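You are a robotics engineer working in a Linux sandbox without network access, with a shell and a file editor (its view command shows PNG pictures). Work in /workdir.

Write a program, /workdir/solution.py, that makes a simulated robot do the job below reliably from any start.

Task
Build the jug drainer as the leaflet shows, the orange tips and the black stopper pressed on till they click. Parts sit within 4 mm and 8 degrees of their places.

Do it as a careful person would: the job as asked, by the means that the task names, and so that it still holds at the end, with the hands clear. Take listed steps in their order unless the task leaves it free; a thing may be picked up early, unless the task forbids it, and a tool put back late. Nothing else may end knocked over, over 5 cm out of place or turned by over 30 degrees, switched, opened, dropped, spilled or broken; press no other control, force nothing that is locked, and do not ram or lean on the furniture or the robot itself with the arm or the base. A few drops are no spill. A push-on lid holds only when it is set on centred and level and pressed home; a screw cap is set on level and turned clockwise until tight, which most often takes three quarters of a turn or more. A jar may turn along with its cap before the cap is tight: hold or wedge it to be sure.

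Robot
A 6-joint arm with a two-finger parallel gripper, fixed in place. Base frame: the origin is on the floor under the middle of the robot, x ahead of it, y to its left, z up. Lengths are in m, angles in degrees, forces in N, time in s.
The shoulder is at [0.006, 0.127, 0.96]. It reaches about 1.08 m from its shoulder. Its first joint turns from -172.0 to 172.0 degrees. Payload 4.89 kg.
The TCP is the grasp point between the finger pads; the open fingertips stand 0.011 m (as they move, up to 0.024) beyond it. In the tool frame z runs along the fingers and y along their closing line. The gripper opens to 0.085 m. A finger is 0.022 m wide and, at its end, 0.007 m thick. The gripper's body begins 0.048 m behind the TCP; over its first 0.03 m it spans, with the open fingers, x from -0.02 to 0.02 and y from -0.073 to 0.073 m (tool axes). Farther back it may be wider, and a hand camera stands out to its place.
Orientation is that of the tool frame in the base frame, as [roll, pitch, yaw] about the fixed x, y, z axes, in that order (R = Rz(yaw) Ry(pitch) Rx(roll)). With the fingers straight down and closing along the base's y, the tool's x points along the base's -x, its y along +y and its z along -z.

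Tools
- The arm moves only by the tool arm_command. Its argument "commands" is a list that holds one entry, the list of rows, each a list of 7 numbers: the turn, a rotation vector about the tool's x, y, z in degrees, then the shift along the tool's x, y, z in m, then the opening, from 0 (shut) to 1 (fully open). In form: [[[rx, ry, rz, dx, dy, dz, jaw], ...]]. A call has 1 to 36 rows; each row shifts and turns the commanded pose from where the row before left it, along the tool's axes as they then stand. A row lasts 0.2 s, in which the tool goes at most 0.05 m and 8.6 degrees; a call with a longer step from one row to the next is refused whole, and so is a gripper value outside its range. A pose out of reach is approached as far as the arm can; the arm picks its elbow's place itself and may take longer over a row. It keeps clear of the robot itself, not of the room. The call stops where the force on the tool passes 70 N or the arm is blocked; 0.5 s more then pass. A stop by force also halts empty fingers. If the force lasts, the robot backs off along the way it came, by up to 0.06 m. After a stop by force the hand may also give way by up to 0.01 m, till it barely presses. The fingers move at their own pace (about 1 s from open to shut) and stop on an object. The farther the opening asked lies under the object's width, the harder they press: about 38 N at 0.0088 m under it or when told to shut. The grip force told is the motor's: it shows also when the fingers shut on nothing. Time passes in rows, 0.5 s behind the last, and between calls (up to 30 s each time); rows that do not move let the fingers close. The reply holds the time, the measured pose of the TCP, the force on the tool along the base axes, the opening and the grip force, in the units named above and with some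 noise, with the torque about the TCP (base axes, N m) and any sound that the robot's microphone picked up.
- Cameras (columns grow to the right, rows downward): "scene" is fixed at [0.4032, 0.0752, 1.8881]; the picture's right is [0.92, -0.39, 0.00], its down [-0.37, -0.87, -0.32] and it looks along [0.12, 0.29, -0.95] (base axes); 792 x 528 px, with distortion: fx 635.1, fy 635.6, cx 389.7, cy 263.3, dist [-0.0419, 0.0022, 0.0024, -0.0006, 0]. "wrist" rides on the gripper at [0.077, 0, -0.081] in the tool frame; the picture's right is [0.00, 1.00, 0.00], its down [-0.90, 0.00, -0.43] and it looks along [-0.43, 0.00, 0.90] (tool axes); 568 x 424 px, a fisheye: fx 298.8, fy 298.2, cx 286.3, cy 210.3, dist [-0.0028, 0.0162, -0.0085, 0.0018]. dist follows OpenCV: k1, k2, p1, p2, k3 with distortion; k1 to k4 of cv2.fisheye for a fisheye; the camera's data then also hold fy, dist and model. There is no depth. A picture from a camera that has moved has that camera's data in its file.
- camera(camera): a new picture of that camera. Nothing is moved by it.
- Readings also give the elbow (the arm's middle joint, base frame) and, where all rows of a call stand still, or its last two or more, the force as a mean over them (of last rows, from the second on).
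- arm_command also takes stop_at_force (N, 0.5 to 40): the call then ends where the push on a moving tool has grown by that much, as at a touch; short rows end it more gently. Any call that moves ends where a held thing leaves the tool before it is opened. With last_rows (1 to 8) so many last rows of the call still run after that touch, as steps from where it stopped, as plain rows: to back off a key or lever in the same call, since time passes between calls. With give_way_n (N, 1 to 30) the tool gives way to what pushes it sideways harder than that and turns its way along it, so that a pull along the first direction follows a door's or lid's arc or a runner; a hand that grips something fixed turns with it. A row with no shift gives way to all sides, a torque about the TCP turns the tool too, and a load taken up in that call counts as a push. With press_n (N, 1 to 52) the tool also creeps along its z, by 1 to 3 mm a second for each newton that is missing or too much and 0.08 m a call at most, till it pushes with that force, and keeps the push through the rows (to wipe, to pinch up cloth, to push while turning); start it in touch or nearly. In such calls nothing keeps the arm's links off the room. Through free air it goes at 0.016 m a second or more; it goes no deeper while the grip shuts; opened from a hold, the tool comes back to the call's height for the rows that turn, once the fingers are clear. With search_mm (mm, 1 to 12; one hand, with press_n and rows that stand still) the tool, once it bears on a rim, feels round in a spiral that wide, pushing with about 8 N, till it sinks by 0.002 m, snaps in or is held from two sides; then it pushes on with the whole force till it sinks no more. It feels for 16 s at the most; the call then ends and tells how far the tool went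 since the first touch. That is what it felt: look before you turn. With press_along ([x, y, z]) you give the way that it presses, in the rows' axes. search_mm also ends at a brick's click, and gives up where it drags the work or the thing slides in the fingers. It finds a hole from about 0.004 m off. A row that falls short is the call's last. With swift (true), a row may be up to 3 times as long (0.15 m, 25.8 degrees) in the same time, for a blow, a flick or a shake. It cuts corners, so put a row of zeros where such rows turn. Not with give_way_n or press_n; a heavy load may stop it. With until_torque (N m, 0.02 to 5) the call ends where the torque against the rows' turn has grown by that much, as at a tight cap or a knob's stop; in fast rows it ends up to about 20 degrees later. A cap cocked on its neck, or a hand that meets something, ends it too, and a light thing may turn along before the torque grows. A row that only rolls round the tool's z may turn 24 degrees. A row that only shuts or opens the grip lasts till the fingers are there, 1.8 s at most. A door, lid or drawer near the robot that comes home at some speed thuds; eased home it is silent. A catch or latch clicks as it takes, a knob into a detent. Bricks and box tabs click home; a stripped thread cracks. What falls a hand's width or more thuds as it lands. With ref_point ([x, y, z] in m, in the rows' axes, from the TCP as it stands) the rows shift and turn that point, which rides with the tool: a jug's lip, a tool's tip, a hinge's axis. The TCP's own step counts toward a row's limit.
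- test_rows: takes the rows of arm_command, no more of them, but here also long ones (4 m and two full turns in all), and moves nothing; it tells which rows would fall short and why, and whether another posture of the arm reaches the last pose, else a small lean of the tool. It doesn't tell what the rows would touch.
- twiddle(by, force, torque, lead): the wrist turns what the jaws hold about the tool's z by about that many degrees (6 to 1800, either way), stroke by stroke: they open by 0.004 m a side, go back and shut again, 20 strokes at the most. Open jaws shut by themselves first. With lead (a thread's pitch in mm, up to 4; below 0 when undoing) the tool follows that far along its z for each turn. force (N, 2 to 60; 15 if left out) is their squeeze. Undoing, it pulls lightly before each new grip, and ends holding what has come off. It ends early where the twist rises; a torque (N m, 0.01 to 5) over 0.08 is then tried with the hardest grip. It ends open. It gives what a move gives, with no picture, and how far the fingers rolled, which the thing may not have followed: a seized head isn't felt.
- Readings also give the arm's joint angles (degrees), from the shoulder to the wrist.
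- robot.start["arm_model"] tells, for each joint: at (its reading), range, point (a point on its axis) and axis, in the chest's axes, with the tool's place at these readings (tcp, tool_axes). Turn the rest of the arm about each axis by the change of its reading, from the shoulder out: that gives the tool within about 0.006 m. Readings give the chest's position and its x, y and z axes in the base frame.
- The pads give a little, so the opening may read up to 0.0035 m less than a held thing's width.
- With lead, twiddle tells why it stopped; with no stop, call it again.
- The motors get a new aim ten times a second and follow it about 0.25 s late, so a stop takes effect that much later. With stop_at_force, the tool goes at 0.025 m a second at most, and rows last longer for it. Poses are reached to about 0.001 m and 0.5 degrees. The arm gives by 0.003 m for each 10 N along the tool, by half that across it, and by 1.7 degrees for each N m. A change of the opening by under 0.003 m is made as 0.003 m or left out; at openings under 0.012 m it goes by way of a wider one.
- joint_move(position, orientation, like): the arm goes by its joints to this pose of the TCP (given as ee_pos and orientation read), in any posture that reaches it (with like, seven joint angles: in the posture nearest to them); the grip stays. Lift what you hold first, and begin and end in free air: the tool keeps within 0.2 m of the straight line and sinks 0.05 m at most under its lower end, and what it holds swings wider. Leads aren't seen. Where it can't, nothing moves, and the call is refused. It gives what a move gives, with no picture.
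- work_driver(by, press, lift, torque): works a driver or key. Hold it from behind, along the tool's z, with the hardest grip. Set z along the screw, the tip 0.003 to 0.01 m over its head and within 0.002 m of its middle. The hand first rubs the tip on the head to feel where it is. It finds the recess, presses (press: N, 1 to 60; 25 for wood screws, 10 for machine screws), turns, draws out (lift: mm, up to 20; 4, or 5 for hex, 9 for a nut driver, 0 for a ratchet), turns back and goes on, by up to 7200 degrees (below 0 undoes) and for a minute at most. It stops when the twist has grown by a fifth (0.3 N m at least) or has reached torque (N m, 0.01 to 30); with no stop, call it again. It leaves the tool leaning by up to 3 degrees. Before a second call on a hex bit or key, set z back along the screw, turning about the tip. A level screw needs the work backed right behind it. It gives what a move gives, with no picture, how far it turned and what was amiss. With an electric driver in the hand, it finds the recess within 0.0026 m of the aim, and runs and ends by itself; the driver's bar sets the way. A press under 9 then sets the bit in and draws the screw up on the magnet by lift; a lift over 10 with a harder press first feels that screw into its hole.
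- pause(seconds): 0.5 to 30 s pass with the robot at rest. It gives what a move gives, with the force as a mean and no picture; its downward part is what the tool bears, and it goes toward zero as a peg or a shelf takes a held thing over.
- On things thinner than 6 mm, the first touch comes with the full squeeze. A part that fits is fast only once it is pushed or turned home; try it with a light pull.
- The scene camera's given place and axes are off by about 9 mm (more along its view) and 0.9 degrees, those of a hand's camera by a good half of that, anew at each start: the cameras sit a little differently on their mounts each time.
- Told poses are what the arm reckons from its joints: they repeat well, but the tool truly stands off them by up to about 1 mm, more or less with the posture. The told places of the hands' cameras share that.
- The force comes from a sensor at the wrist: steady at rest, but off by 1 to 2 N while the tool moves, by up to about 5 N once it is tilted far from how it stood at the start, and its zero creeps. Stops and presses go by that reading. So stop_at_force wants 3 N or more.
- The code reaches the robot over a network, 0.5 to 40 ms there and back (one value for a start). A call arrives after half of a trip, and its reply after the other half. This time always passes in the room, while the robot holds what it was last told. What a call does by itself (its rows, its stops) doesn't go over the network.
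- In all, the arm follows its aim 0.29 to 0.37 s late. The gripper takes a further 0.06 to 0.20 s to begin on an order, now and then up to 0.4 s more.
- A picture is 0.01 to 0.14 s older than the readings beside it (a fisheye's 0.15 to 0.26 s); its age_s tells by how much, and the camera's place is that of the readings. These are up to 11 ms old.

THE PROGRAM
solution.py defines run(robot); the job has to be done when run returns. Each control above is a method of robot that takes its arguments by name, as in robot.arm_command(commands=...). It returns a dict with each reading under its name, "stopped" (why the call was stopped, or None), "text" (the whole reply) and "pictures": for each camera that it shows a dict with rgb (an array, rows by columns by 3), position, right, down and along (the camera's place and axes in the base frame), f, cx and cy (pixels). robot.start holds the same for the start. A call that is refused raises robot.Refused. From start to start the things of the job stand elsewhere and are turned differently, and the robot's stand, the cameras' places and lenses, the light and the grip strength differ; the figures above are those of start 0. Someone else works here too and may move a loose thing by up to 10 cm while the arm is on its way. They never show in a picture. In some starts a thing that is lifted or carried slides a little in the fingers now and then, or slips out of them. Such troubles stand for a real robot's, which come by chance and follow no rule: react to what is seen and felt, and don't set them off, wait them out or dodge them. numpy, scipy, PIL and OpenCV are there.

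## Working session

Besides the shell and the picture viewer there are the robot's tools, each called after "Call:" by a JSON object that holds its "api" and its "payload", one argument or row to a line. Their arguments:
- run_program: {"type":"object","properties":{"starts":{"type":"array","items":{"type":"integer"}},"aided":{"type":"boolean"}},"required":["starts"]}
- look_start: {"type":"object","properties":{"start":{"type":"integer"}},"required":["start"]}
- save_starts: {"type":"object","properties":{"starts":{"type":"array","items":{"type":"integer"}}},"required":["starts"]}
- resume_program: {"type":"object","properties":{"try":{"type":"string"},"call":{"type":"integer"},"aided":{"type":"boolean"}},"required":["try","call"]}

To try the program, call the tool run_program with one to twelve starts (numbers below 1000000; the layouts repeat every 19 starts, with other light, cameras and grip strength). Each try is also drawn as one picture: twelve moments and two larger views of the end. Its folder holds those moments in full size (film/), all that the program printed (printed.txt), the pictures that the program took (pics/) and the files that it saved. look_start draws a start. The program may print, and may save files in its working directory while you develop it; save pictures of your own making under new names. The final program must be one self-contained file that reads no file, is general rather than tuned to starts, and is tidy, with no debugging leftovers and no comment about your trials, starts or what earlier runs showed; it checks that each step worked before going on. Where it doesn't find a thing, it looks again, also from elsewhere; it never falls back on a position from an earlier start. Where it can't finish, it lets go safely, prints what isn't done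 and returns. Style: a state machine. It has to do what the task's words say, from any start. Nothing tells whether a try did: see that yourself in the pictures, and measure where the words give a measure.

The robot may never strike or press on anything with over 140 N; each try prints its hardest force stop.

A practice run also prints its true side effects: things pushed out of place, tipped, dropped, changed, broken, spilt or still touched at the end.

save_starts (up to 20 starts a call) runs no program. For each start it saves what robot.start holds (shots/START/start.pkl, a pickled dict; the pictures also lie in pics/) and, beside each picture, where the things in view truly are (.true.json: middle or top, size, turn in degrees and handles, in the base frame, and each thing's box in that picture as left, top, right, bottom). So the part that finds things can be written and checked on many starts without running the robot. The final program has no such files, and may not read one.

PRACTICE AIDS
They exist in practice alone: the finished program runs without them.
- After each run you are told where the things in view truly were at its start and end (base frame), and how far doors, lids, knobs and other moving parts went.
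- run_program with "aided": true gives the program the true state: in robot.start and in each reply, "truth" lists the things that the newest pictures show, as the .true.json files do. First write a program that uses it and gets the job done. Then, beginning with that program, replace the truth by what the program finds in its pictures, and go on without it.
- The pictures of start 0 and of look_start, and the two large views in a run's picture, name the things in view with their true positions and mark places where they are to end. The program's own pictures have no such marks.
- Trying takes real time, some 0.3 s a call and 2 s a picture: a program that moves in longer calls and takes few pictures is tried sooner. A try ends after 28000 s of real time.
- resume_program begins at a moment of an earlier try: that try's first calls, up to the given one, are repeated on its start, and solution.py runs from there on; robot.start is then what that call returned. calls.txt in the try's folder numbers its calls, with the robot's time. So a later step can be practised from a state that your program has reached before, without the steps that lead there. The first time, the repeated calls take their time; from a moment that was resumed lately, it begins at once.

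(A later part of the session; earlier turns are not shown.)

View /workdir/view/a.png

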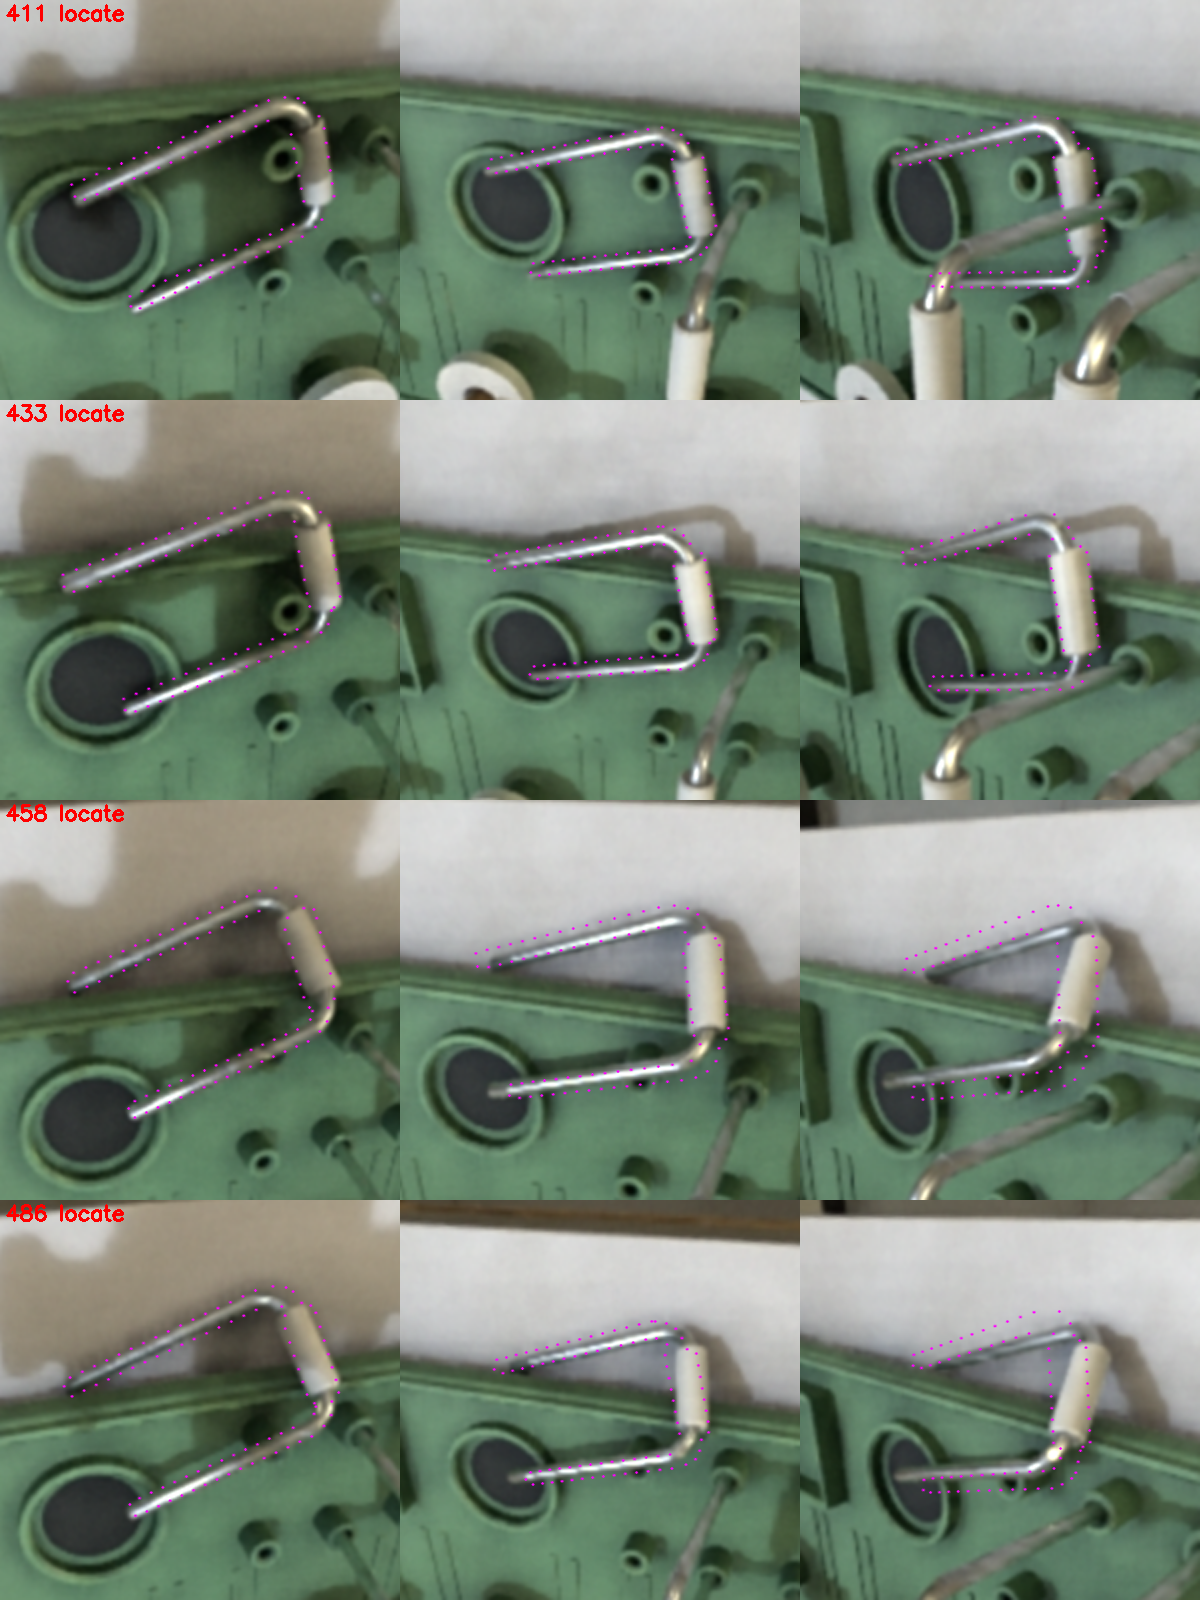

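```bash
cd /workdir; wc -l src/*.py; cat src/a_head.py src/b_parts.py
```

```text
   99 src/a_head.py
  263 src/b_parts.py
  416 src/c_vision.py
  250 src/d_plan.py
  126 src/e_hand.py
  596 src/f_job.py
 1750 total
"""Builds the jug drainer, step by step as its leaflet shows.

Lengths are in mm and angles in degrees. A pose is a 4 x 4 matrix, in the robot's base frame
unless it is said otherwise; most functions also take whole stacks of poses.
"""
from copy import deepcopy
from dataclasses import dataclass, replace
from functools import cached_property
from itertools import product

import cv2
import numpy as np
from scipy.spatial.transform import Rotation

X, Y, Z = np.eye(3)


# ---------------------------------------------------------------- poses

def unit(v):
    return v / (np.linalg.norm(v, axis=-1, keepdims=True) + 1e-12)


def shift(offset):
    offset = np.asarray(offset, float)
    pose = np.tile(np.eye(4), offset.shape[:-1] + (1, 1))
    pose[..., :3, 3] = offset
    return pose


def turn(axis, angle=1.0):
    """The turn about an axis through the origin; without an angle, by a rotation vector."""
    vector = np.asarray(axis, float) * np.asarray(angle, float)[..., None]
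    pose = shift(np.zeros(vector.shape))
    matrices = Rotation.from_rotvec(vector.reshape(-1, 3), degrees=True).as_matrix()
    pose[..., :3, :3] = matrices.reshape(vector.shape + (3,))
    return pose


def frame(origin, axes):
    """The pose with this origin whose axes are the columns of a nearly orthogonal matrix."""
    pose = shift(origin)
    pose[:3, :3] = Rotation.from_matrix(axes).as_matrix()
    return pose


def nudge(steps):
    """Poses from six numbers each: a shift and a rotation vector."""
    return shift(steps[..., :3]) @ turn(steps[..., 3:])


def inverse(pose):
    return np.linalg.inv(pose)


def origin(pose):
    return pose[..., :3, 3]


def apply(pose, points):
    moved = np.atleast_2d(points) @ np.swapaxes(pose[..., :3, :3], -1, -2) + origin(pose)[..., None, :]
    return moved if np.ndim(points) > 1 else moved[..., 0, :]


def distance(a, b):
    return np.linalg.norm(np.subtract(a, b), axis=-1)


def angle_between(a, b):
    return np.degrees(np.arccos(np.clip(np.sum(unit(a) * unit(b), -1), -1, 1)))


def rotation_vector(start, end):
    """The turn from one pose to another, about the axes of the first."""
    return Rotation.from_matrix(start[:3, :3].T @ end[:3, :3]).as_rotvec(degrees=True)


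def bearing(v):
    return np.degrees(np.arctan2(v[..., 1], v[..., 0]))


def wrap(angle):
    return (angle + 180) % 360 - 180


def grid(*axes):
    """All combinations of the given values, one in each row."""
    return np.stack(np.meshgrid(*axes, indexing="ij"), -1).reshape(-1, len(axes)).astype(float)


def best(pairs):
    """Of (score, thing) pairs, the one with the highest score."""
    return max(pairs, key=lambda pair: pair[0], default=(-np.inf, None))


def ramp(value, zero, one):
    return np.clip((value - zero) / (one - zero), 0, 1)


# ---------------------------------------------------------------- the kit

BOARD, WOOD, ORANGE, WHITE, BLACK, GREEN, RIM, SHINY, STEEL, HOLED = range(10)


def ring(radius, z, x=0.0, y=0.0, count=24):
    angles = np.arange(count) * 2 * np.pi / count
    return np.c_[x + radius * np.cos(angles), y + radius * np.sin(angles), np.full(count, z)]


def lathe(*profile):
    """The corners of a round body, from (radius, height) pairs."""
    return np.vstack([ring(radius, z) for radius, z in profile])


def rod(start, end, radius):
    axis = unit(np.subtract(end, start))
    rim = ring(radius, 0, count=12) @ np.array([X, np.cross(axis, X), axis])
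    return np.vstack([rim + start, rim + end])


def slab(half_x, half_y, heights, bevel=0.0, x=0.0, y=0.0):
    """The corners of a box with bevelled upright edges; with one height, of a flat polygon."""
    corners = [grid([-a, a], [-b, b], heights) for a, b in ((half_x - bevel, half_y), (half_x, half_y - bevel))]
    return np.vstack(corners) + (x, y, 0)


@dataclass
class Piece:
    """A convex piece of a part, or a flat mark on it that shows from one side only."""
    corners: np.ndarray
    material: int
    facing: np.ndarray = None
    hollow: bool = False

    def material_from(self, eye):
        """The holes in a piece show only from above; otherwise it is bare steel."""
        return STEEL if self.material == HOLED and unit(eye)[2] < 0.7 else self.material


@dataclass
class Hold:
    """A way to grip a part: the pads close along an axis on a line of contact."""
    axis: np.ndarray
    width: float
    line: tuple
    aims: tuple
    slant: float = 0
    cost: float = 0


@dataclass
class Telltale:
    """Spots on one face that tell a pose from its twin of the same outline: the light ones
    outshine the dark ones by more than the margin only in the true pose."""
    twin: np.ndarray
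    facing: np.ndarray
    light: np.ndarray
    dark: np.ndarray
    margin: float


@dataclass(eq=False)
class Kind:
    """A kind of part. Its origin is the middle of its foot, and its z points up when it is built in."""
    name: str
    pieces: list
    seats: list = ()                  # its places in the base's frame, in the order in which they are filled
    entry: float = 0                  # how far over its seat it begins to engage
    let_go: float = 0                 # how far over its seat the fingers let go of it
    clicks: bool = False              # it has to be pressed on
    holds: list = ()                  # grips by which it can be built in
    makeshifts: list = ()             # grips that serve only to move it
    wobbles: bool = False             # it can roll and twist between the pads
    rests: list = ()                  # tilts at which it rests on level ground
    topples_upright: tuple = ()       # tilts from which it comes to stand when it is let go
    jig: list = ()                    # the stand that it is laid out in
    spins: int = 24                   # in how many turns about its z it looks the same
    reversible: bool = False          # it is the same upside down
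    fits_upside_down: bool = False    # it goes into its seat the wrong way up, too
    telltales: list = ()
    holes: tuple = None               # the number, radius and height of its ring of holes
    checked_above: float = -np.inf    # the height from which it shows when it is built in
    hidden_below: float = -np.inf     # the height from which its outline counts
    least_score: float = 0.45         # how well a picture has to match it

    @cached_property
    def corners(self):
        return np.vstack([piece.corners for piece in self.pieces])

    @cached_property
    def middle(self):
        return (self.corners.min(0) + self.corners.max(0)) / 2

    @cached_property
    def radius(self):
        return distance(self.corners, self.middle).max()

    @property
    def round(self):
        return self.spins > 2

    @property
    def leanings(self):
        """The tilts and rolls at which it may come to rest on or against something."""
        tilts = range(0, 91 if self.reversible else 181, 15 if self.radius > 30 else 30)
        return [*product(tilts, [0]), *product([] if self.round else [75, 90, 105], range(30, 180, 30))]

    @cached_property
    def flip(self):
        return shift(self.middle) @ turn(Y, 180) @ shift(-self.middle)

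    @cached_property
    def crown(self):
        """The upper part of it, by which it is checked once it is built in."""
        return replace(self, hidden_below=self.checked_above)

    @cached_property
    def hallmark(self):
        """Its first piece alone, which is the hardest to mistake."""
        return replace(self, pieces=self.pieces[:1]) if self.wobbles else self

    @cached_property
    def inverted(self):
        solid = [piece for piece in self.pieces if piece.facing is None]
        return replace(self, pieces=[replace(piece, corners=apply(self.flip, piece.corners)) for piece in solid])

    @cached_property
    def surface(self):
        return self.templates[::29, :, :3].reshape(-1, 3)

    def outline(self, eye, count):
        """Points along the edges that show from the eye, their outward normals and their materials."""
        ahead = unit(self.middle - eye)
        across = unit(np.cross(ahead, X if abs(ahead[0]) < 0.8 else Y))
        plane = np.c_[across, np.cross(ahead, across)]
        loops = []
        for number, piece in enumerate(self.pieces):
            rays = piece.corners - eye
            if piece.facing is None or unit(rays.mean(0)) @ piece.facing < -0.3:
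                flat = rays @ plane / np.maximum(rays @ ahead, 1)[:, None]
                hull = cv2.convexHull(1000 * flat.astype(np.float32), returnPoints=False).ravel()
                starts, ends = rays[hull], rays[np.roll(hull, -1)]
                normals = unit(np.cross(ends, starts))
                loops.append((number, starts, ends, normals, distance(flat[hull], flat[np.roll(hull, -1)])))
        spacing = sum(loop[-1].sum() for loop in loops) / count
        found = []
        for number, starts, ends, normals, lengths in loops:
            piece = self.pieces[number]
            along = np.interp(np.arange(spacing / 2, lengths.sum(), spacing),
                              np.r_[0, lengths.cumsum()], np.arange(len(lengths) + 1))
            edge = np.minimum(along.astype(int), len(lengths) - 1)
            rays = starts[edge] + (along - edge)[:, None] * (ends - starts)[edge]
            shown = rays[:, 2] + eye[2] > self.hidden_below
            for other, _, _, walls, _ in loops:
                if other != number and piece.facing is None and self.pieces[other].facing is None:
                    shown &= (rays @ walls.T).max(1) > 0.5
            outward = normals[edge] * (-1 if piece.hollow else 1)
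            found.append(np.c_[rays + eye, outward, np.full(len(rays), piece.material_from(eye))][shown])
        found = np.vstack(found)
        return found[:, :3], found[:, 3:6], found[:, 6].astype(int)

    @cached_property
    def templates(self):
        """Outlines with equally many points, from every 15 degrees of latitude and longitude.
        Short edges get more than their share of the points, so that the ends of a long part count."""
        table = []
        for down, around in np.radians(grid(np.arange(7.5, 180, 15), np.arange(-172.5, 180, 15))):
            eye = 300 * np.array([np.sin(down) * np.cos(around), np.sin(down) * np.sin(around), np.cos(down)])
            points, normals, materials = self.outline(self.middle + eye * max(1, self.radius / 100), 240)
            shares = np.cumsum((np.maximum(normals @ normals.T, 0) ** 8).sum(1) ** -0.5)
            chosen = np.searchsorted(shares, (np.arange(40) + 0.5) / 40 * shares[-1])
            table.append(np.c_[points, normals, materials][chosen])
        return np.array(table, np.float32)


def upright_line(low, high):
    return (0, 0, low), (0, 0, high)


def radial_line(inner, outer, z):
    return (inner, 0, z), (outer, 0, z)


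def socket_marks(x, y, z, inner, outer):
    return [Piece(ring(outer, z, x, y), RIM, Z), Piece(ring(inner, z, x, y), RIM, Z, hollow=True)]


BOARD_HEIGHT = 9
FLOOR = 20
POST_SOCKETS = [(118, 45), (0, 45), (-118, 45)]
HOOP_SOCKETS = [(-155, -54), (-118, -54), (-81, -54)]
WELL, FRAME, PEG = (-12, -54), (76, -54), (148, -54)

TRAY = Kind("base", [Piece(slab(180, 100, [0, 24], 3), GREEN)], spins=2)
BASE = Kind("base", [
    *[mark for x, y in POST_SOCKETS for mark in socket_marks(x, y, 43.2, 8.1, 13.8)],
    *[mark for x, y in HOOP_SOCKETS for leg in (-26, 26) for mark in socket_marks(x, y + leg, 34.6, 3.2, 7.3)],
    *socket_marks(*WELL, 26.7, 24.5, 28.7),
    Piece(slab(30.7, 30.7, [33.2], 2, *FRAME), RIM, Z),
    Piece(slab(26.4, 26.4, [33.2], 1, *FRAME), RIM, Z, hollow=True),
    Piece(lathe((4.1, FLOOR), (4.1, 30)) + (*PEG, 0), GREEN)], spins=1)

POST = Kind(
    "post", [Piece(lathe((8, 0), (8, 140)), WOOD), Piece(lathe((5, 140), (5, 150)), WOOD)],
    seats=[(x, y, FLOOR) for x, y in POST_SOCKETS], entry=24, checked_above=90, least_score=0.52,
    jig=[lathe((14.5, 0), (14.5, 25))], fits_upside_down=True,
    holds=[Hold(Y, 16, upright_line(0, 140), (0.8, 0.65), slant=25)],
    makeshifts=[Hold(Y, 16, upright_line(0, 140), (0.5, 0.35, 0.2, 0.07, 0.93))], rests=(0, 77, 90, 103))
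COLLAR = Kind(
    "collar", [Piece(lathe((26, 0), (26, 10)), WHITE),
               Piece(ring(9.5, 10), WHITE, Z, hollow=True), Piece(ring(9.5, 0), WHITE, -Z, hollow=True)],
    seats=[(x, y, 44) for x, y in POST_SOCKETS], entry=126, let_go=68, reversible=True, least_score=0.55,
    holds=[Hold(Y, 52, upright_line(0, 10), (0.5,))],
    makeshifts=[Hold(Z, 10, radial_line(10, 26, 5), (0.5,))], rests=(0, 90))
TIP = Kind(
    "orange tip", [Piece(lathe((12, 0), (12, 14), (11.1, 17.1), (8.5, 19.7), (4.6, 21.4), (0.5, 22)), ORANGE)],
    seats=[(x, y, FLOOR + 140) for x, y in POST_SOCKETS], entry=10, clicks=True,
    holds=[Hold(Y, 24, upright_line(0, 14), (0.5,))], makeshifts=[Hold(Z, 22, radial_line(-4, 4, 11), (0.5,), cost=2)],
    rests=(0, 90, 180), topples_upright=(15, 30))
HOOP = Kind(
    "hoop", [Piece(rod((0, -16, 85), (0, 16, 85), 6), WHITE),
             *[Piece(rod((0, side * y0, z0), (0, side * y1, z1), 3), SHINY) for side in (-1, 1)
               for y0, z0, y1, z1 in ((26, 0, 26, 76), (26, 76, 23.4, 82.4), (23.4, 82.4, 16, 85))]],
    seats=[(x, y, FLOOR) for x, y in HOOP_SOCKETS], entry=15, checked_above=18, spins=2, least_score=0.6,
    jig=[lathe((7.5, 0), (7.5, 15)) + side * 26 * Y for side in (-1, 1)], wobbles=True,
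    holds=[Hold(Y, 58, upright_line(0, 71), (1, 0.88, 0.75)),
           Hold(X, 12, ((0, -16, 85), (0, 16, 85)), (0.5,), cost=1)],
    makeshifts=[Hold(Z, 12, ((0, -16, 85), (0, 16, 85)), (0.5, 0.25, 0.75)),
                Hold(Y, 6, ((0, 26, 0), (0, 26, 71)), (0.75, 0.9, 0.6, 0.45, 0.3, 0.15))], rests=(0, 88))
STOPPER = Kind(
    "stopper", [Piece(lathe((12, 0), (12, 17), (10, 19)), BLACK)],
    seats=[(*PEG, FLOOR)], entry=10, clicks=True, least_score=0.65,
    telltales=[Telltale(shift(19 * Z) @ turn(Y, 180), -Z, ring(7.5, 0), ring(2, 0), 0.08)],
    holds=[Hold(Y, 24, upright_line(0, 17), (0.6,))], makeshifts=[Hold(Z, 19, radial_line(-9, 9, 9.5), (0.5,))],
    rests=(0, 90, 180), topples_upright=(15, 30))
DISC = Kind(
    "drain disc", [Piece(lathe((24, 0), (24, 4)), HOLED), Piece(lathe((5.5, 4), (5.5, 26)), STEEL),
                   Piece(ring(5.5, 26), STEEL, Z)],
    seats=[(*WELL, FLOOR)], entry=8, holes=(16, 17.7, 4),
    holds=[Hold(Y, 11, upright_line(5, 26), (0.6,)), Hold(Y, 48, upright_line(0, 4), (0.5,), cost=1)],
    makeshifts=[Hold(Z, 4, radial_line(10, 24, 2), (0.6,))], rests=(0, 132), topples_upright=(15, 30))
HOLDER = Kind(
    "spoon holder", [Piece(slab(26, 26, [0, 70], 2), WHITE), Piece(slab(26, 26, [70], 2), WHITE, Z),
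                     Piece(slab(23.4, 23.4, [70], 1), WHITE, Z, hollow=True)],
    seats=[(*FRAME, FLOOR)], entry=13.5, checked_above=15, spins=2, fits_upside_down=True, least_score=0.5,
    telltales=[Telltale(shift(70 * Z) @ turn(Y, 180), Z, slab(24.7, 24.7, [70], 15), slab(17, 17, [70], 9), 0.15),
               Telltale(turn(Z, 90), Z, grid([-3.6, 3.6], [-21.5, -20.5, 20.5, 21.5], [68.5]),
                        grid([-7, 0, 7], [-21.5, -20.5, 20.5, 21.5], [68.5]), 0.1)],
    holds=[Hold(axis, 52, upright_line(0, 70), (0.8, 0.65)) for axis in (X, Y)],
    makeshifts=[*[Hold(axis, 52, upright_line(0, 70), (0.5, 0.3, 0.12, 0.9)) for axis in (X, Y)],
                Hold(Z, 70, radial_line(-26, 26, 35), (0.5, 0.15, 0.85))],
    rests=(0, 90, 180), topples_upright=(12,))
DIVIDER = Kind(
    "divider", [Piece(slab(2, 22.5, [0, 90]), ORANGE)],
    seats=[(*FRAME, FLOOR + 4)], entry=66, checked_above=70, spins=2, reversible=True, least_score=0.38,
    jig=[slab(8, 28, [0, 12])],
    holds=[Hold(Y, 45, upright_line(0, 90), (0.9, 0.8)), Hold(X, 4, upright_line(0, 90), (0.9,), cost=1)],
    makeshifts=[Hold(Y, 45, upright_line(0, 90), (0.5, 0.65))], rests=(0, 90))

LEAFLET_ORDER = [POST, COLLAR, TIP, HOOP, STOPPER, DISC, HOLDER, DIVIDER]
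```

```bash
cd /workdir; cat src/c_vision.py
```

```text
# ---------------------------------------------------------------- pictures

def fingertip(gap):
    """How far the fingertips stand beyond the TCP at this opening."""
    return 24.3 - 57.15 + np.sqrt(57.15 ** 2 - (gap / 2 - 5.8) ** 2)


def told_pose(shot):
    return frame(1000 * np.array(shot["position"]), np.c_[shot["right"], shot["down"], shot["along"]])


class Picture:
    """A picture redrawn as a pinhole camera would see it, with the hand's own fingers masked out."""
    FISHEYE = np.array([[300.0, 0, 420], [0, 300, 265], [0, 0, 1]])

    def __init__(self, shot, mount, white=None, tool=None, gap=None):
        lens = np.array([[shot["f"], 0, shot["cx"]], [0, shot["fy"], shot["cy"]], [0, 0, 1]])
        raw = np.asarray(shot["rgb"], np.float32)
        dist = np.array(shot["dist"], float)
        if shot["model"] == "fisheye":
            self.lens = self.FISHEYE
            maps = cv2.fisheye.initUndistortRectifyMap(lens, dist, np.eye(3), self.lens, (840, 480), cv2.CV_32FC1)
        else:
            self.lens = lens
            maps = cv2.initUndistortRectifyMap(lens, dist, None, lens, raw.shape[1::-1], cv2.CV_32FC1)
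        self.told = told_pose(shot)
        self.camera = self.told @ mount
        self.valid = cv2.remap(np.ones(raw.shape[:2], np.uint8), *maps, cv2.INTER_NEAREST)
        self.valid = cv2.erode(self.valid, np.ones((9, 9)), borderValue=0)
        if tool is not None:
            self.mask_hand(tool, gap)
        rgb = cv2.remap(cv2.GaussianBlur(raw, (0, 0), 0.6), *maps, cv2.INTER_LINEAR)
        pixels = rgb[self.valid > 0][::7]
        self.white = np.percentile(pixels[pixels.max(1) < 245], 93, axis=0) if white is None else white
        brightest = np.percentile((pixels / self.white).max(1), 93)
        self.rgb = (rgb / (self.white * brightest)).astype(np.float32)

    def mask_hand(self, tool, gap):
        half, tip = gap / 2, fingertip(gap)
        pad = grid([-12.5, 12.5], [half - 1, half + 10], [tip + 1.5, tip - 45])
        link = np.vstack([grid([-16, 16], [half + 3, half + 22], [tip - 30]), grid([-21, 21], [4, 75], [-50])])
        for corners in (pad, pad * (1, -1, 1), link, link * (1, -1, 1), grid([-21, 21], [-75, 75], [-45, -60])):
            cv2.fillConvexPoly(self.valid, self.hull(apply(tool, corners)), 0)

    def discount(self, corners, material):
        """Keeps the pixels that a known piece accounts for from counting toward anything else."""
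        covered = cv2.fillConvexPoly(np.zeros_like(self.valid), self.hull(corners), 1)
        index = np.flatnonzero(cv2.dilate(covered, np.ones((5, 5))))
        self.materials[:, index] = self.materials[:, index] * (1 - self.suits(material, index))

    def hull(self, corners):
        return cv2.convexHull(np.clip(self.project(corners), -3000, 3000).astype(np.int32))

    def pixels(self, local):
        (fx, _, cx), (_, fy, cy), _ = self.lens.tolist()
        depth = np.maximum(local[..., 2], 1)
        return np.stack([fx * local[..., 0] / depth + cx, fy * local[..., 1] / depth + cy], -1)

    def project(self, points):
        return self.pixels(apply(inverse(self.camera), points))

    def index(self, pixels):
        """Where these pixels lie in the flattened picture; its border is never valid."""
        height, width = self.valid.shape
        return (np.clip(pixels[..., 1] + 0.5, 0, height - 1).astype(np.int32) * width
                + np.clip(pixels[..., 0] + 0.5, 0, width - 1).astype(np.int32))

    @cached_property
    def logs(self):
        return np.log(self.rgb + np.float32(0.08))

    def dots(self):
        """For each pixel: how dark the darkest small round dot near it is."""
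        light = self.logs.mean(2)
        layers = []
        for radius in (3, 5, 7):
            circle = cv2.circle(np.zeros((2 * radius + 1,) * 2, np.uint8), (radius, radius), radius, 1)
            depth = cv2.erode(light, circle) - cv2.GaussianBlur(light, (0, 0), radius / 5)
            layers.append(cv2.dilate(depth, cv2.getStructuringElement(cv2.MORPH_ELLIPSE, (4 * radius + 1,) * 2)))
        return np.max(layers, 0)

    @cached_property
    def materials(self):
        """For each material and pixel: how well the colour suits it, from 0 to 255."""
        red, green, blue = cv2.split(cv2.GaussianBlur(self.logs, (0, 0), 0.7))
        redness, yellowness, light = red - green, green - blue, self.rgb.max(2)
        grey = ramp(abs(redness - 0.02), 0.2, 0.12) * ramp(abs(yellowness - 0.04), 0.3, 0.2)
        tan = ramp(redness, 0.42, 0.34) * ramp(yellowness, 0.17, 0.27)
        maps = {
            BOARD: tan * ramp(redness, 0.03, 0.1),
            WOOD: tan * ramp(redness, -0.14, -0.05),
            ORANGE: ramp(redness, 0.3, 0.42),
            WHITE: grey * ramp(light, 0.25, 0.4),
            BLACK: grey * ramp(light, 0.5, 0.35),
            GREEN: ramp(redness, -0.08, -0.16),
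            RIM: ramp(redness, -0.02, -0.1),
            SHINY: np.ones_like(light),
            STEEL: grey,
            HOLED: ramp(abs(redness), 0.22, 0.14) * ramp(self.dots() * (1 + 2 * ramp(light, 0.9, 1.1)), 0.04, 0.16)}
        return np.array([(255 * maps[material]).astype(np.uint8).ravel() for material in range(len(maps))])

    def suits(self, material, index):
        return self.materials[material, index] / np.float32(255)


# ---------------------------------------------------------------- finding and fitting

def match(kind, poses, pictures, reach, every=1, shown=0.6):
    """For each pose, from 0 to 1: has the outline the part's colour inside and another one outside?
    It scores less where a smaller share of the outline than shown is in sight."""
    if len(poses) > 4000:
        return np.concatenate([match(kind, chunk, pictures, reach, every, shown)
                               for chunk in np.array_split(poses, len(poses) // 4000 + 1)])
    total, seen = np.zeros((2, len(poses)))
    for picture in pictures:
        local = (inverse(picture.camera) @ poses).astype(np.float32)
        axes = np.swapaxes(local[:, :3, :3], 1, 2)
        eye = -np.einsum("nij,nj->ni", axes, origin(local)) - kind.middle
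        cell = np.minimum(angle_between(eye, Z) // 15, 11) * 24 + (bearing(eye) + 180) // 15 % 24
        outline = kind.templates[cell.astype(int), ::every]
        points = outline[..., :3] @ axes + origin(local)[:, None]
        normals = outline[..., 3:6] @ axes * np.float32(reach)
        inner, outer = (picture.index(picture.pixels(points + side * normals)) for side in (-1, 1))
        valid = picture.valid.take(inner) & picture.valid.take(outer)
        logs = picture.logs.reshape(-1, 3)
        contrast = np.abs(logs.take(inner, 0) - logs.take(outer, 0)) @ np.ones(3, np.float32)
        suits = picture.suits(outline[..., 6].astype(np.int32), inner)
        total += (valid * suits * contrast ** 2 / (contrast ** 2 + 0.09)).mean(1)
        seen += valid.mean(1)
    return total / np.maximum(seen, shown * min(len(pictures), 2))


def climb(kind, poses, pictures, spread, reaches, pivots=None, tries=80):
    """Improves each pose by ever smaller random steps about its pivot; gives the poses and their scores."""
    random = np.random.default_rng(0)
    spread = np.array(spread, float)
    scores = np.zeros(len(poses))
    for reach in reaches:
        steps = random.normal(size=(len(poses), tries, 6)) * spread * random.uniform(0.2, 1, (len(poses), tries, 1))
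        steps[:, 0] = 0
        about = (shift(apply(poses, kind.middle)) if pivots is None else pivots)[:, None]
        trials = about @ nudge(steps) @ inverse(about) @ poses[:, None]
        scores = match(kind, trials.reshape(-1, 4, 4), pictures, reach).reshape(len(poses), tries)
        poses, scores = trials[np.arange(len(poses)), scores.argmax(1)], scores.max(1)
        spread *= 0.85
    return poses, scores


def attitudes(kind, tilt, step, roll=0):
    """The ways a part can lie at this tilt with its middle over the origin, a step apart at its rim."""
    tilted = turn(Y, tilt) @ turn(Z, roll) @ shift(-kind.middle)
    corners = apply(tilted, kind.corners)
    span = 360 / kind.spins if tilt % 180 == 0 else 360
    count = 1 if span < 90 else int(np.radians(span) * distance(corners[:, :2], 0).max() / (1.6 * step)) + 1
    return shift(-Z * corners[:, 2].min()) @ turn(Z, np.arange(count) * span / count) @ tilted


def peaks(kind, poses, scores, apart, most):
    """The numbers of the best poses that lie apart from one another."""
    ends = apply(poses, kind.middle + np.array([[0, 0, -0.5], [0, 0, 0.5]]) * kind.middle[2])
    order, chosen = np.argsort(-scores), []
    while len(order) and len(chosen) < most:
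        chosen.append(order[0])
        order = order[distance(ends[order], ends[order[0]]).max(1) > apart]
    return chosen


def squarest(pictures, points):
    """The three pictures that look most squarely at the points."""
    return sorted(pictures, key=lambda picture: -unit(apply(inverse(picture.camera), points))[..., 2].mean())[:3]


def freedoms(kind, step, play):
    """Shifts and turns that each move a part by about a step; with less play it keeps its height and tilt."""
    return step * np.array([1, 1, 1.5 * play, play, play, 1]) * np.repeat([1, np.degrees(1.2 / kind.radius)], 3)


def search(kind, pictures, spots, tilts, step=3.0, play=1.0, roll=0):
    """Looks for parts that rest on any of the spots. Gives (score, pose) pairs."""
    turned = np.concatenate([attitudes(kind, tilt, step, roll) for tilt in tilts])
    views = np.array([unit(apply(inverse(picture.camera), spots + Z * kind.middle[2]))[:, 2] for picture in pictures])
    found = []
    for number, picture in enumerate(pictures):
        mine = spots[views.argmax(0) == number]
        if len(mine) == 0:
            continue
        near = squarest(pictures, mine + Z * kind.middle[2])
        placed = shift(mine[::2] if len(mine) * len(turned) > 300000 else mine)
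        scores = np.array([match(kind, placed @ attitude, [picture], step, every=3).astype(np.float32)
                           for attitude in turned])
        top = np.argpartition(scores, -min(6000, scores.size), axis=None)[-6000:]
        poses = placed[top % len(placed)] @ turned[top // len(placed)]
        poses = poses[peaks(kind, poses, match(kind, poses, near, step), 3 * step, 16)]
        reaches = step * np.array([1, 1, 1, 0.8, 0.8, 0.7, 0.7, 0.7])
        poses, scores = climb(kind, poses, near, freedoms(kind, step, play), reaches)
        found += zip(scores, poses)
    return found


def measure_edges(kind, pose, picture, reach):
    """Looks across the outline for the true edges. Gives the outline's points and the planes through
    the camera that hold those edges, both in the camera's frame, and a weight for each."""
    local = inverse(picture.camera) @ pose
    points, normals, materials = kind.outline(origin(inverse(local)), int(np.clip(4 * kind.radius, 100, 600)))
    points, across = apply(local, points), unit((normals @ local[:3, :3].T)[:, :2])
    pixels = picture.pixels(points)
    offsets = np.arange(-reach - 2, reach + 2.1, 0.5)
    lines = pixels[:, None] + offsets[:, None] * across[:, None]
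    profile = sum(cv2.remap(picture.rgb, (lines + step * across[:, None, ::-1] * (-1, 1)).astype(np.float32),
                            None, cv2.INTER_LINEAR) for step in (-1, 0, 1))
    drop = (profile[:, :-2] - profile[:, 2:]) / (profile.mean((1, 2), keepdims=True) + 0.2)
    material = materials[:, None]
    strength = np.select([material == RIM, material == BLACK], [drop.mean(2), -drop.mean(2)],
                         np.sqrt((drop ** 2).mean(2)))
    suits = picture.suits(material, picture.index(lines[:, :-4] - across[:, None]))
    before, peak, after = strength[:, :-2], strength[:, 1:-1], strength[:, 2:]
    merit = np.where((peak > before) & (peak >= after), peak, 0) * (0.3 + 0.7 * suits)
    merit *= np.exp(-0.5 * (offsets[2:-2] / reach) ** 2)
    edge = np.arange(len(points)), merit.argmax(1)
    bend = np.minimum(before[edge] - 2 * peak[edge] + after[edge], -1e-9)
    offset = offsets[2:-2][edge[1]] + np.clip(0.25 * (before[edge] - after[edge]) / bend, -0.5, 0.5)
    edges = pixels + offset[:, None] * across
    planes = np.c_[across, -(across * edges).sum(1)] @ picture.lens / np.maximum(points[:, 2:], 1)
    usable = picture.valid.take(picture.index(pixels)) & picture.valid.take(picture.index(edges))
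    return points, planes, usable * (merit[edge] > 0.015) * np.minimum(merit[edge] / 0.06, 1)


def fit(kind, pose, pictures, doubt, reaches=(4, 3, 2, 2), pivot=None, calibrate=False):
    """Fits a pose to the edges in the pictures. doubt is how far it may be off: three shifts and three
    turns about the pivot's axes. With calibrate, the camera's mount in the pictures is fitted too."""
    pivot = shift(apply(pose, kind.middle)) if pivot is None else pivot
    stiffness = 1 / np.r_[doubt, [5, 5, 5, 1, 1, 1] if calibrate else [1e-4] * 6] ** 2
    change = np.zeros(12)
    for reach in reaches:
        slopes, misses, weights = [], [], []
        for picture in pictures:
            points, planes, weight = measure_edges(kind, pose, picture, reach)
            about = inverse(picture.camera) @ pivot
            pull, arm = planes @ about[:3, :3], apply(inverse(about), points)
            slopes.append(np.c_[pull, np.radians(np.cross(arm, pull)), -planes, -np.radians(np.cross(points, planes))])
            misses.append((points * planes).sum(1))
            weights.append(weight)
        slopes, misses, weights = np.vstack(slopes), np.concatenate(misses), np.concatenate(weights)
        step = np.zeros(12)
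        for _ in range(8):
            weighted = slopes.T * weights / (1 + ((misses + slopes @ step) / max(0.4, reach / 5)) ** 2)
            step = -np.linalg.solve(weighted @ slopes + np.diag(stiffness), weighted @ misses + stiffness * change)
        change += step
        pose = pivot @ nudge(step[:6]) @ inverse(pivot) @ pose
        if calibrate:
            for picture in pictures:
                picture.camera = picture.camera @ nudge(step[6:])
    return pose


def level(pose):
    """The same pose with its z straight up."""
    return shift(origin(pose)) @ turn(Z, bearing(pose[:3, 0]))


def agreement(kind, pose, pictures):
    """The share of the outline that lies on an edge in the pictures, to within about half a pixel."""
    shares = []
    for picture in pictures:
        points, planes, weight = measure_edges(kind, pose, picture, 2)
        seen = picture.valid.take(picture.index(picture.pixels(points))) > 0
        shares.append((weight / (1 + ((points * planes).sum(1) / 0.7) ** 2))[seen])
    shares = np.concatenate(shares)
    return shares.sum() / max(len(shares), 30)


def likeness(kind, pose, pictures):
    return agreement(kind, pose, pictures) + match(kind, pose[None], pictures, 1.2)[0]


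def hole_evidence(kind, pose, pictures):
    """Above zero if the part's ring of holes shows in its upper face, below if it is missing there."""
    count, radius, height = kind.holes
    circles = apply(pose @ shift(grid(range(-3, 4), range(-3, 4), [0])), ring(radius, height, count=6 * count))
    evidence = []
    for picture in pictures:
        light = picture.logs.reshape(-1, 3).take(picture.index(picture.project(circles)), 0).mean(-1)
        power = abs(np.fft.rfft(light, norm="forward")) ** 2
        share = (power[:, count] / (power[:, 6:].sum(1) + 1e-4)).max()
        evidence.append(ramp(unit(origin(inverse(pose) @ picture.camera))[2], 0.25, 0.7) * (share - 0.25))
    return np.mean(evidence)


def scrutiny(kind, pose, pictures):
    """What a close look at its edges and holes adds to the score of a fitted pose, or takes from it."""
    edges = np.mean([agreement(shape, pose, pictures) for shape in {kind, kind.hallmark}])
    return edges - 0.45 + (hole_evidence(kind, pose, pictures) if kind.holes else 0)


def telltale_evidence(sign, pose, pictures):
    """Above zero if the telltale shows where this pose puts it, below if it is missing there."""
    evidence = 0
    for picture in pictures:
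        squareness = unit(origin(inverse(pose) @ picture.camera)) @ sign.facing
        light, dark = (picture.index(picture.project(apply(pose, spots))) for spots in (sign.light, sign.dark))
        if picture.valid.take(light).all():
            logs = picture.logs.mean(2)
            evidence += ramp(squareness, 0.25, 0.7) * (logs.take(light).mean() - logs.take(dark).mean() - sign.margin)
    return evidence


def is_upside_down(kind, pose, pictures):
    """Does a part in its seat look more like one that is in the wrong way up?"""
    if kind.telltales:
        return distance(follow_telltales(replace(kind, telltales=kind.telltales[:1]), pose, pictures)[:3, 2], Z) > 1
    right, wrong = (likeness(shape.crown, fit(shape.crown, pose, pictures, np.ones(6)), pictures)
                    for shape in (kind, kind.inverted))
    return wrong > right + 0.05


def follow_telltales(kind, pose, pictures):
    for sign in kind.telltales:
        pose = max(pose, pose @ sign.twin, key=lambda pose: telltale_evidence(sign, pose, pictures))
    return pose


def lay_to_rest(kind, pose, terrain):
    """The nearest pose in which the part rests flat on the ground."""
    tilt = min(kind.rests, key=lambda rest: abs(rest - angle_between(pose[:3, 2], Z)))
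    heading = bearing(pose[:3, 2]) if tilt % 180 else bearing(pose[:3, 1]) - 90
    middle = apply(pose, kind.middle)
    spot = middle - terrain.above(terrain.ground, middle) * Z
    return shift(spot) @ turn(Z, heading) @ attitudes(kind, tilt, np.inf)[0]


def overhang(kind, pose, terrain):
    """How far the part's middle lies outside all the points at which it is borne."""
    points = apply(pose, kind.surface)
    heights = terrain.above(terrain.padded, points)
    borne = cv2.convexHull(points[heights <= max(8, heights.min()), :2].astype(np.float32))
    return -cv2.pointPolygonTest(borne, apply(pose, kind.middle)[:2].tolist(), True)


def oddness(kind, pose, terrain, untouched=False):
    """How unlikely a pose is: sunk into the ground, about to topple, back among the other things
    on the table or, for an untouched part, leaning."""
    sunk = -terrain.above(terrain.ground, apply(pose, kind.corners)).min()
    back = apply(inverse(terrain.kit) @ pose, kind.middle)[1] - (60 if untouched and kind.jig else 0)
    return (0.3 * ramp(sunk, 4, 14) + 0.3 * ramp(overhang(kind, pose, terrain), 3, 12)
            + (0.2 if untouched else 0.12) * ramp(back, 100, 125) + 0.25 * untouched * ramp(pose[2, 2], 0.97, 0.85))


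def refine(kind, guesses, pictures, terrain, untouched):
    """Fits each guess at a part's pose, also upside down and at rest, to close pictures, and gives the
    likeliest. A part at rest is likelier than a leaning one, and an untouched one most likely upright."""
    sway = np.degrees(2 / kind.radius)
    lean = sway if kind.jig else 0.01
    guesses = np.array(guesses if kind.reversible else [*guesses, *(guess @ kind.flip for guess in guesses)])
    climbed, _ = climb(kind, guesses, pictures, [1.5, 1.5, 2.5, sway, sway, sway], [2, 2, 1.5, 1.5, 1.2, 1], tries=200)
    rated = []
    for guess in climbed:
        free = fit(kind, guess, pictures, freedoms(kind, 1.7, 1))
        if kind.reversible and free[2, 2] < 0:
            free = free @ kind.flip
        resting, _ = climb(kind, lay_to_rest(kind, free, terrain)[None], pictures, [2, 2, 0, 0, 0, sway], [2, 1.5, 1.2])
        resting = fit(kind, resting[0], pictures, [2, 2, 0.05, lean, lean, sway], (3, 2, 2))
        for pose, bonus in ((free, 0), (resting, 0.12)):
            sunk = -terrain.above(terrain.ground, apply(pose, kind.corners)).min()
            bonus += 0.12 * (untouched and pose[2, 2] > 0.9) - 0.05 * max(sunk - 2, 0)
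            rated.append((likeness(kind, pose, pictures) + bonus, pose))
    return follow_telltales(kind, best(rated)[1], pictures)


def fit_base_and_mount(guess, pictures, reaches):
    """Fits the camera's mount together with the base, whichever way round that stands.
    Gives how well they agree with the pictures, and the two poses."""
    for picture in pictures:
        picture.camera = picture.told
    tray = fit(TRAY, guess, pictures, [9, 9, 5, 0.01, 0.01, 3], reaches, calibrate=True)
    ways, scores = climb(BASE, tray @ turn(Z, [0, 180]), pictures, [2, 2, 3, 0, 0, 0.3], [2, 2, 2, 1.5, 1.5])
    base = fit(BASE, ways[scores.argmax()], pictures, [5, 5, 5, 0.01, 0.01, 1], (8, 6, 4, 3, 2, 2, 2), calibrate=True)
    return agreement(BASE, base, pictures), (base, inverse(pictures[0].told) @ pictures[0].camera)


def settle_base(base, pictures):
    return level(fit(BASE, base, pictures, [1, 1, 0.01, 0.01, 0.01, 0.1]))


def follow_base(base, pictures):
    """Where the base stands now, if it may have been pushed."""
    guesses = []
    for kind, step, count in ((BASE, 2, 10), (TRAY, 6, 25)):
        shifts = step * np.arange(-count, count + 1)
        poses = base @ nudge(grid(shifts, shifts, [0], [0], [0], np.arange(-6, 7) * step / 2))
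        guesses += [poses[number] for number in peaks(BASE, poses, match(kind, poses, pictures, step), 3 * step, 3)]
    guesses, _ = climb(BASE, np.array(guesses), pictures, [3, 3, 0, 0, 0, 1], [2.5, 2.5, 2, 2, 1.5, 1.5], tries=200)
    settled = [settle_base(pose, pictures) for pose in (base, *guesses)]
    return max(settled, key=lambda pose: likeness(BASE, pose, pictures))


def find_boards(kit, pictures):
    """The top corners of the wooden boards that the parts are laid out on."""
    xs, ys = np.arange(-750, 750, 3), np.arange(-220, 190, 3)
    points = apply(kit, grid(xs, ys, [BOARD_HEIGHT]))
    wood, seen = np.zeros((2, len(points)))
    for picture in pictures:
        index = picture.index(picture.project(points))
        weight = picture.valid.take(index) * ramp(unit(apply(inverse(picture.camera), points))[:, 2], 0.7, 0.9)
        wood += weight * picture.suits(BOARD, index)
        seen += weight
    mask = (wood > 0.5 * seen + 0.05).astype(np.uint8).reshape(len(xs), len(ys))
    mask = cv2.morphologyEx(mask, cv2.MORPH_OPEN, np.ones((3, 3)))
    boards = []
    for contour in cv2.findContours(mask, cv2.RETR_EXTERNAL, cv2.CHAIN_APPROX_SIMPLE)[0]:
        filled = cv2.morphologyEx(cv2.fillPoly(np.zeros_like(mask), [contour], 1), cv2.MORPH_OPEN, np.ones((7, 7)))
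        if filled.sum() > 1500:
            cells = cv2.boxPoints(cv2.minAreaRect(np.argwhere(filled).astype(np.float32)))
            boards.append(apply(kit, np.c_[3 * cells + (xs[0], ys[0]), np.full(4, BOARD_HEIGHT)]))
    return boards
```

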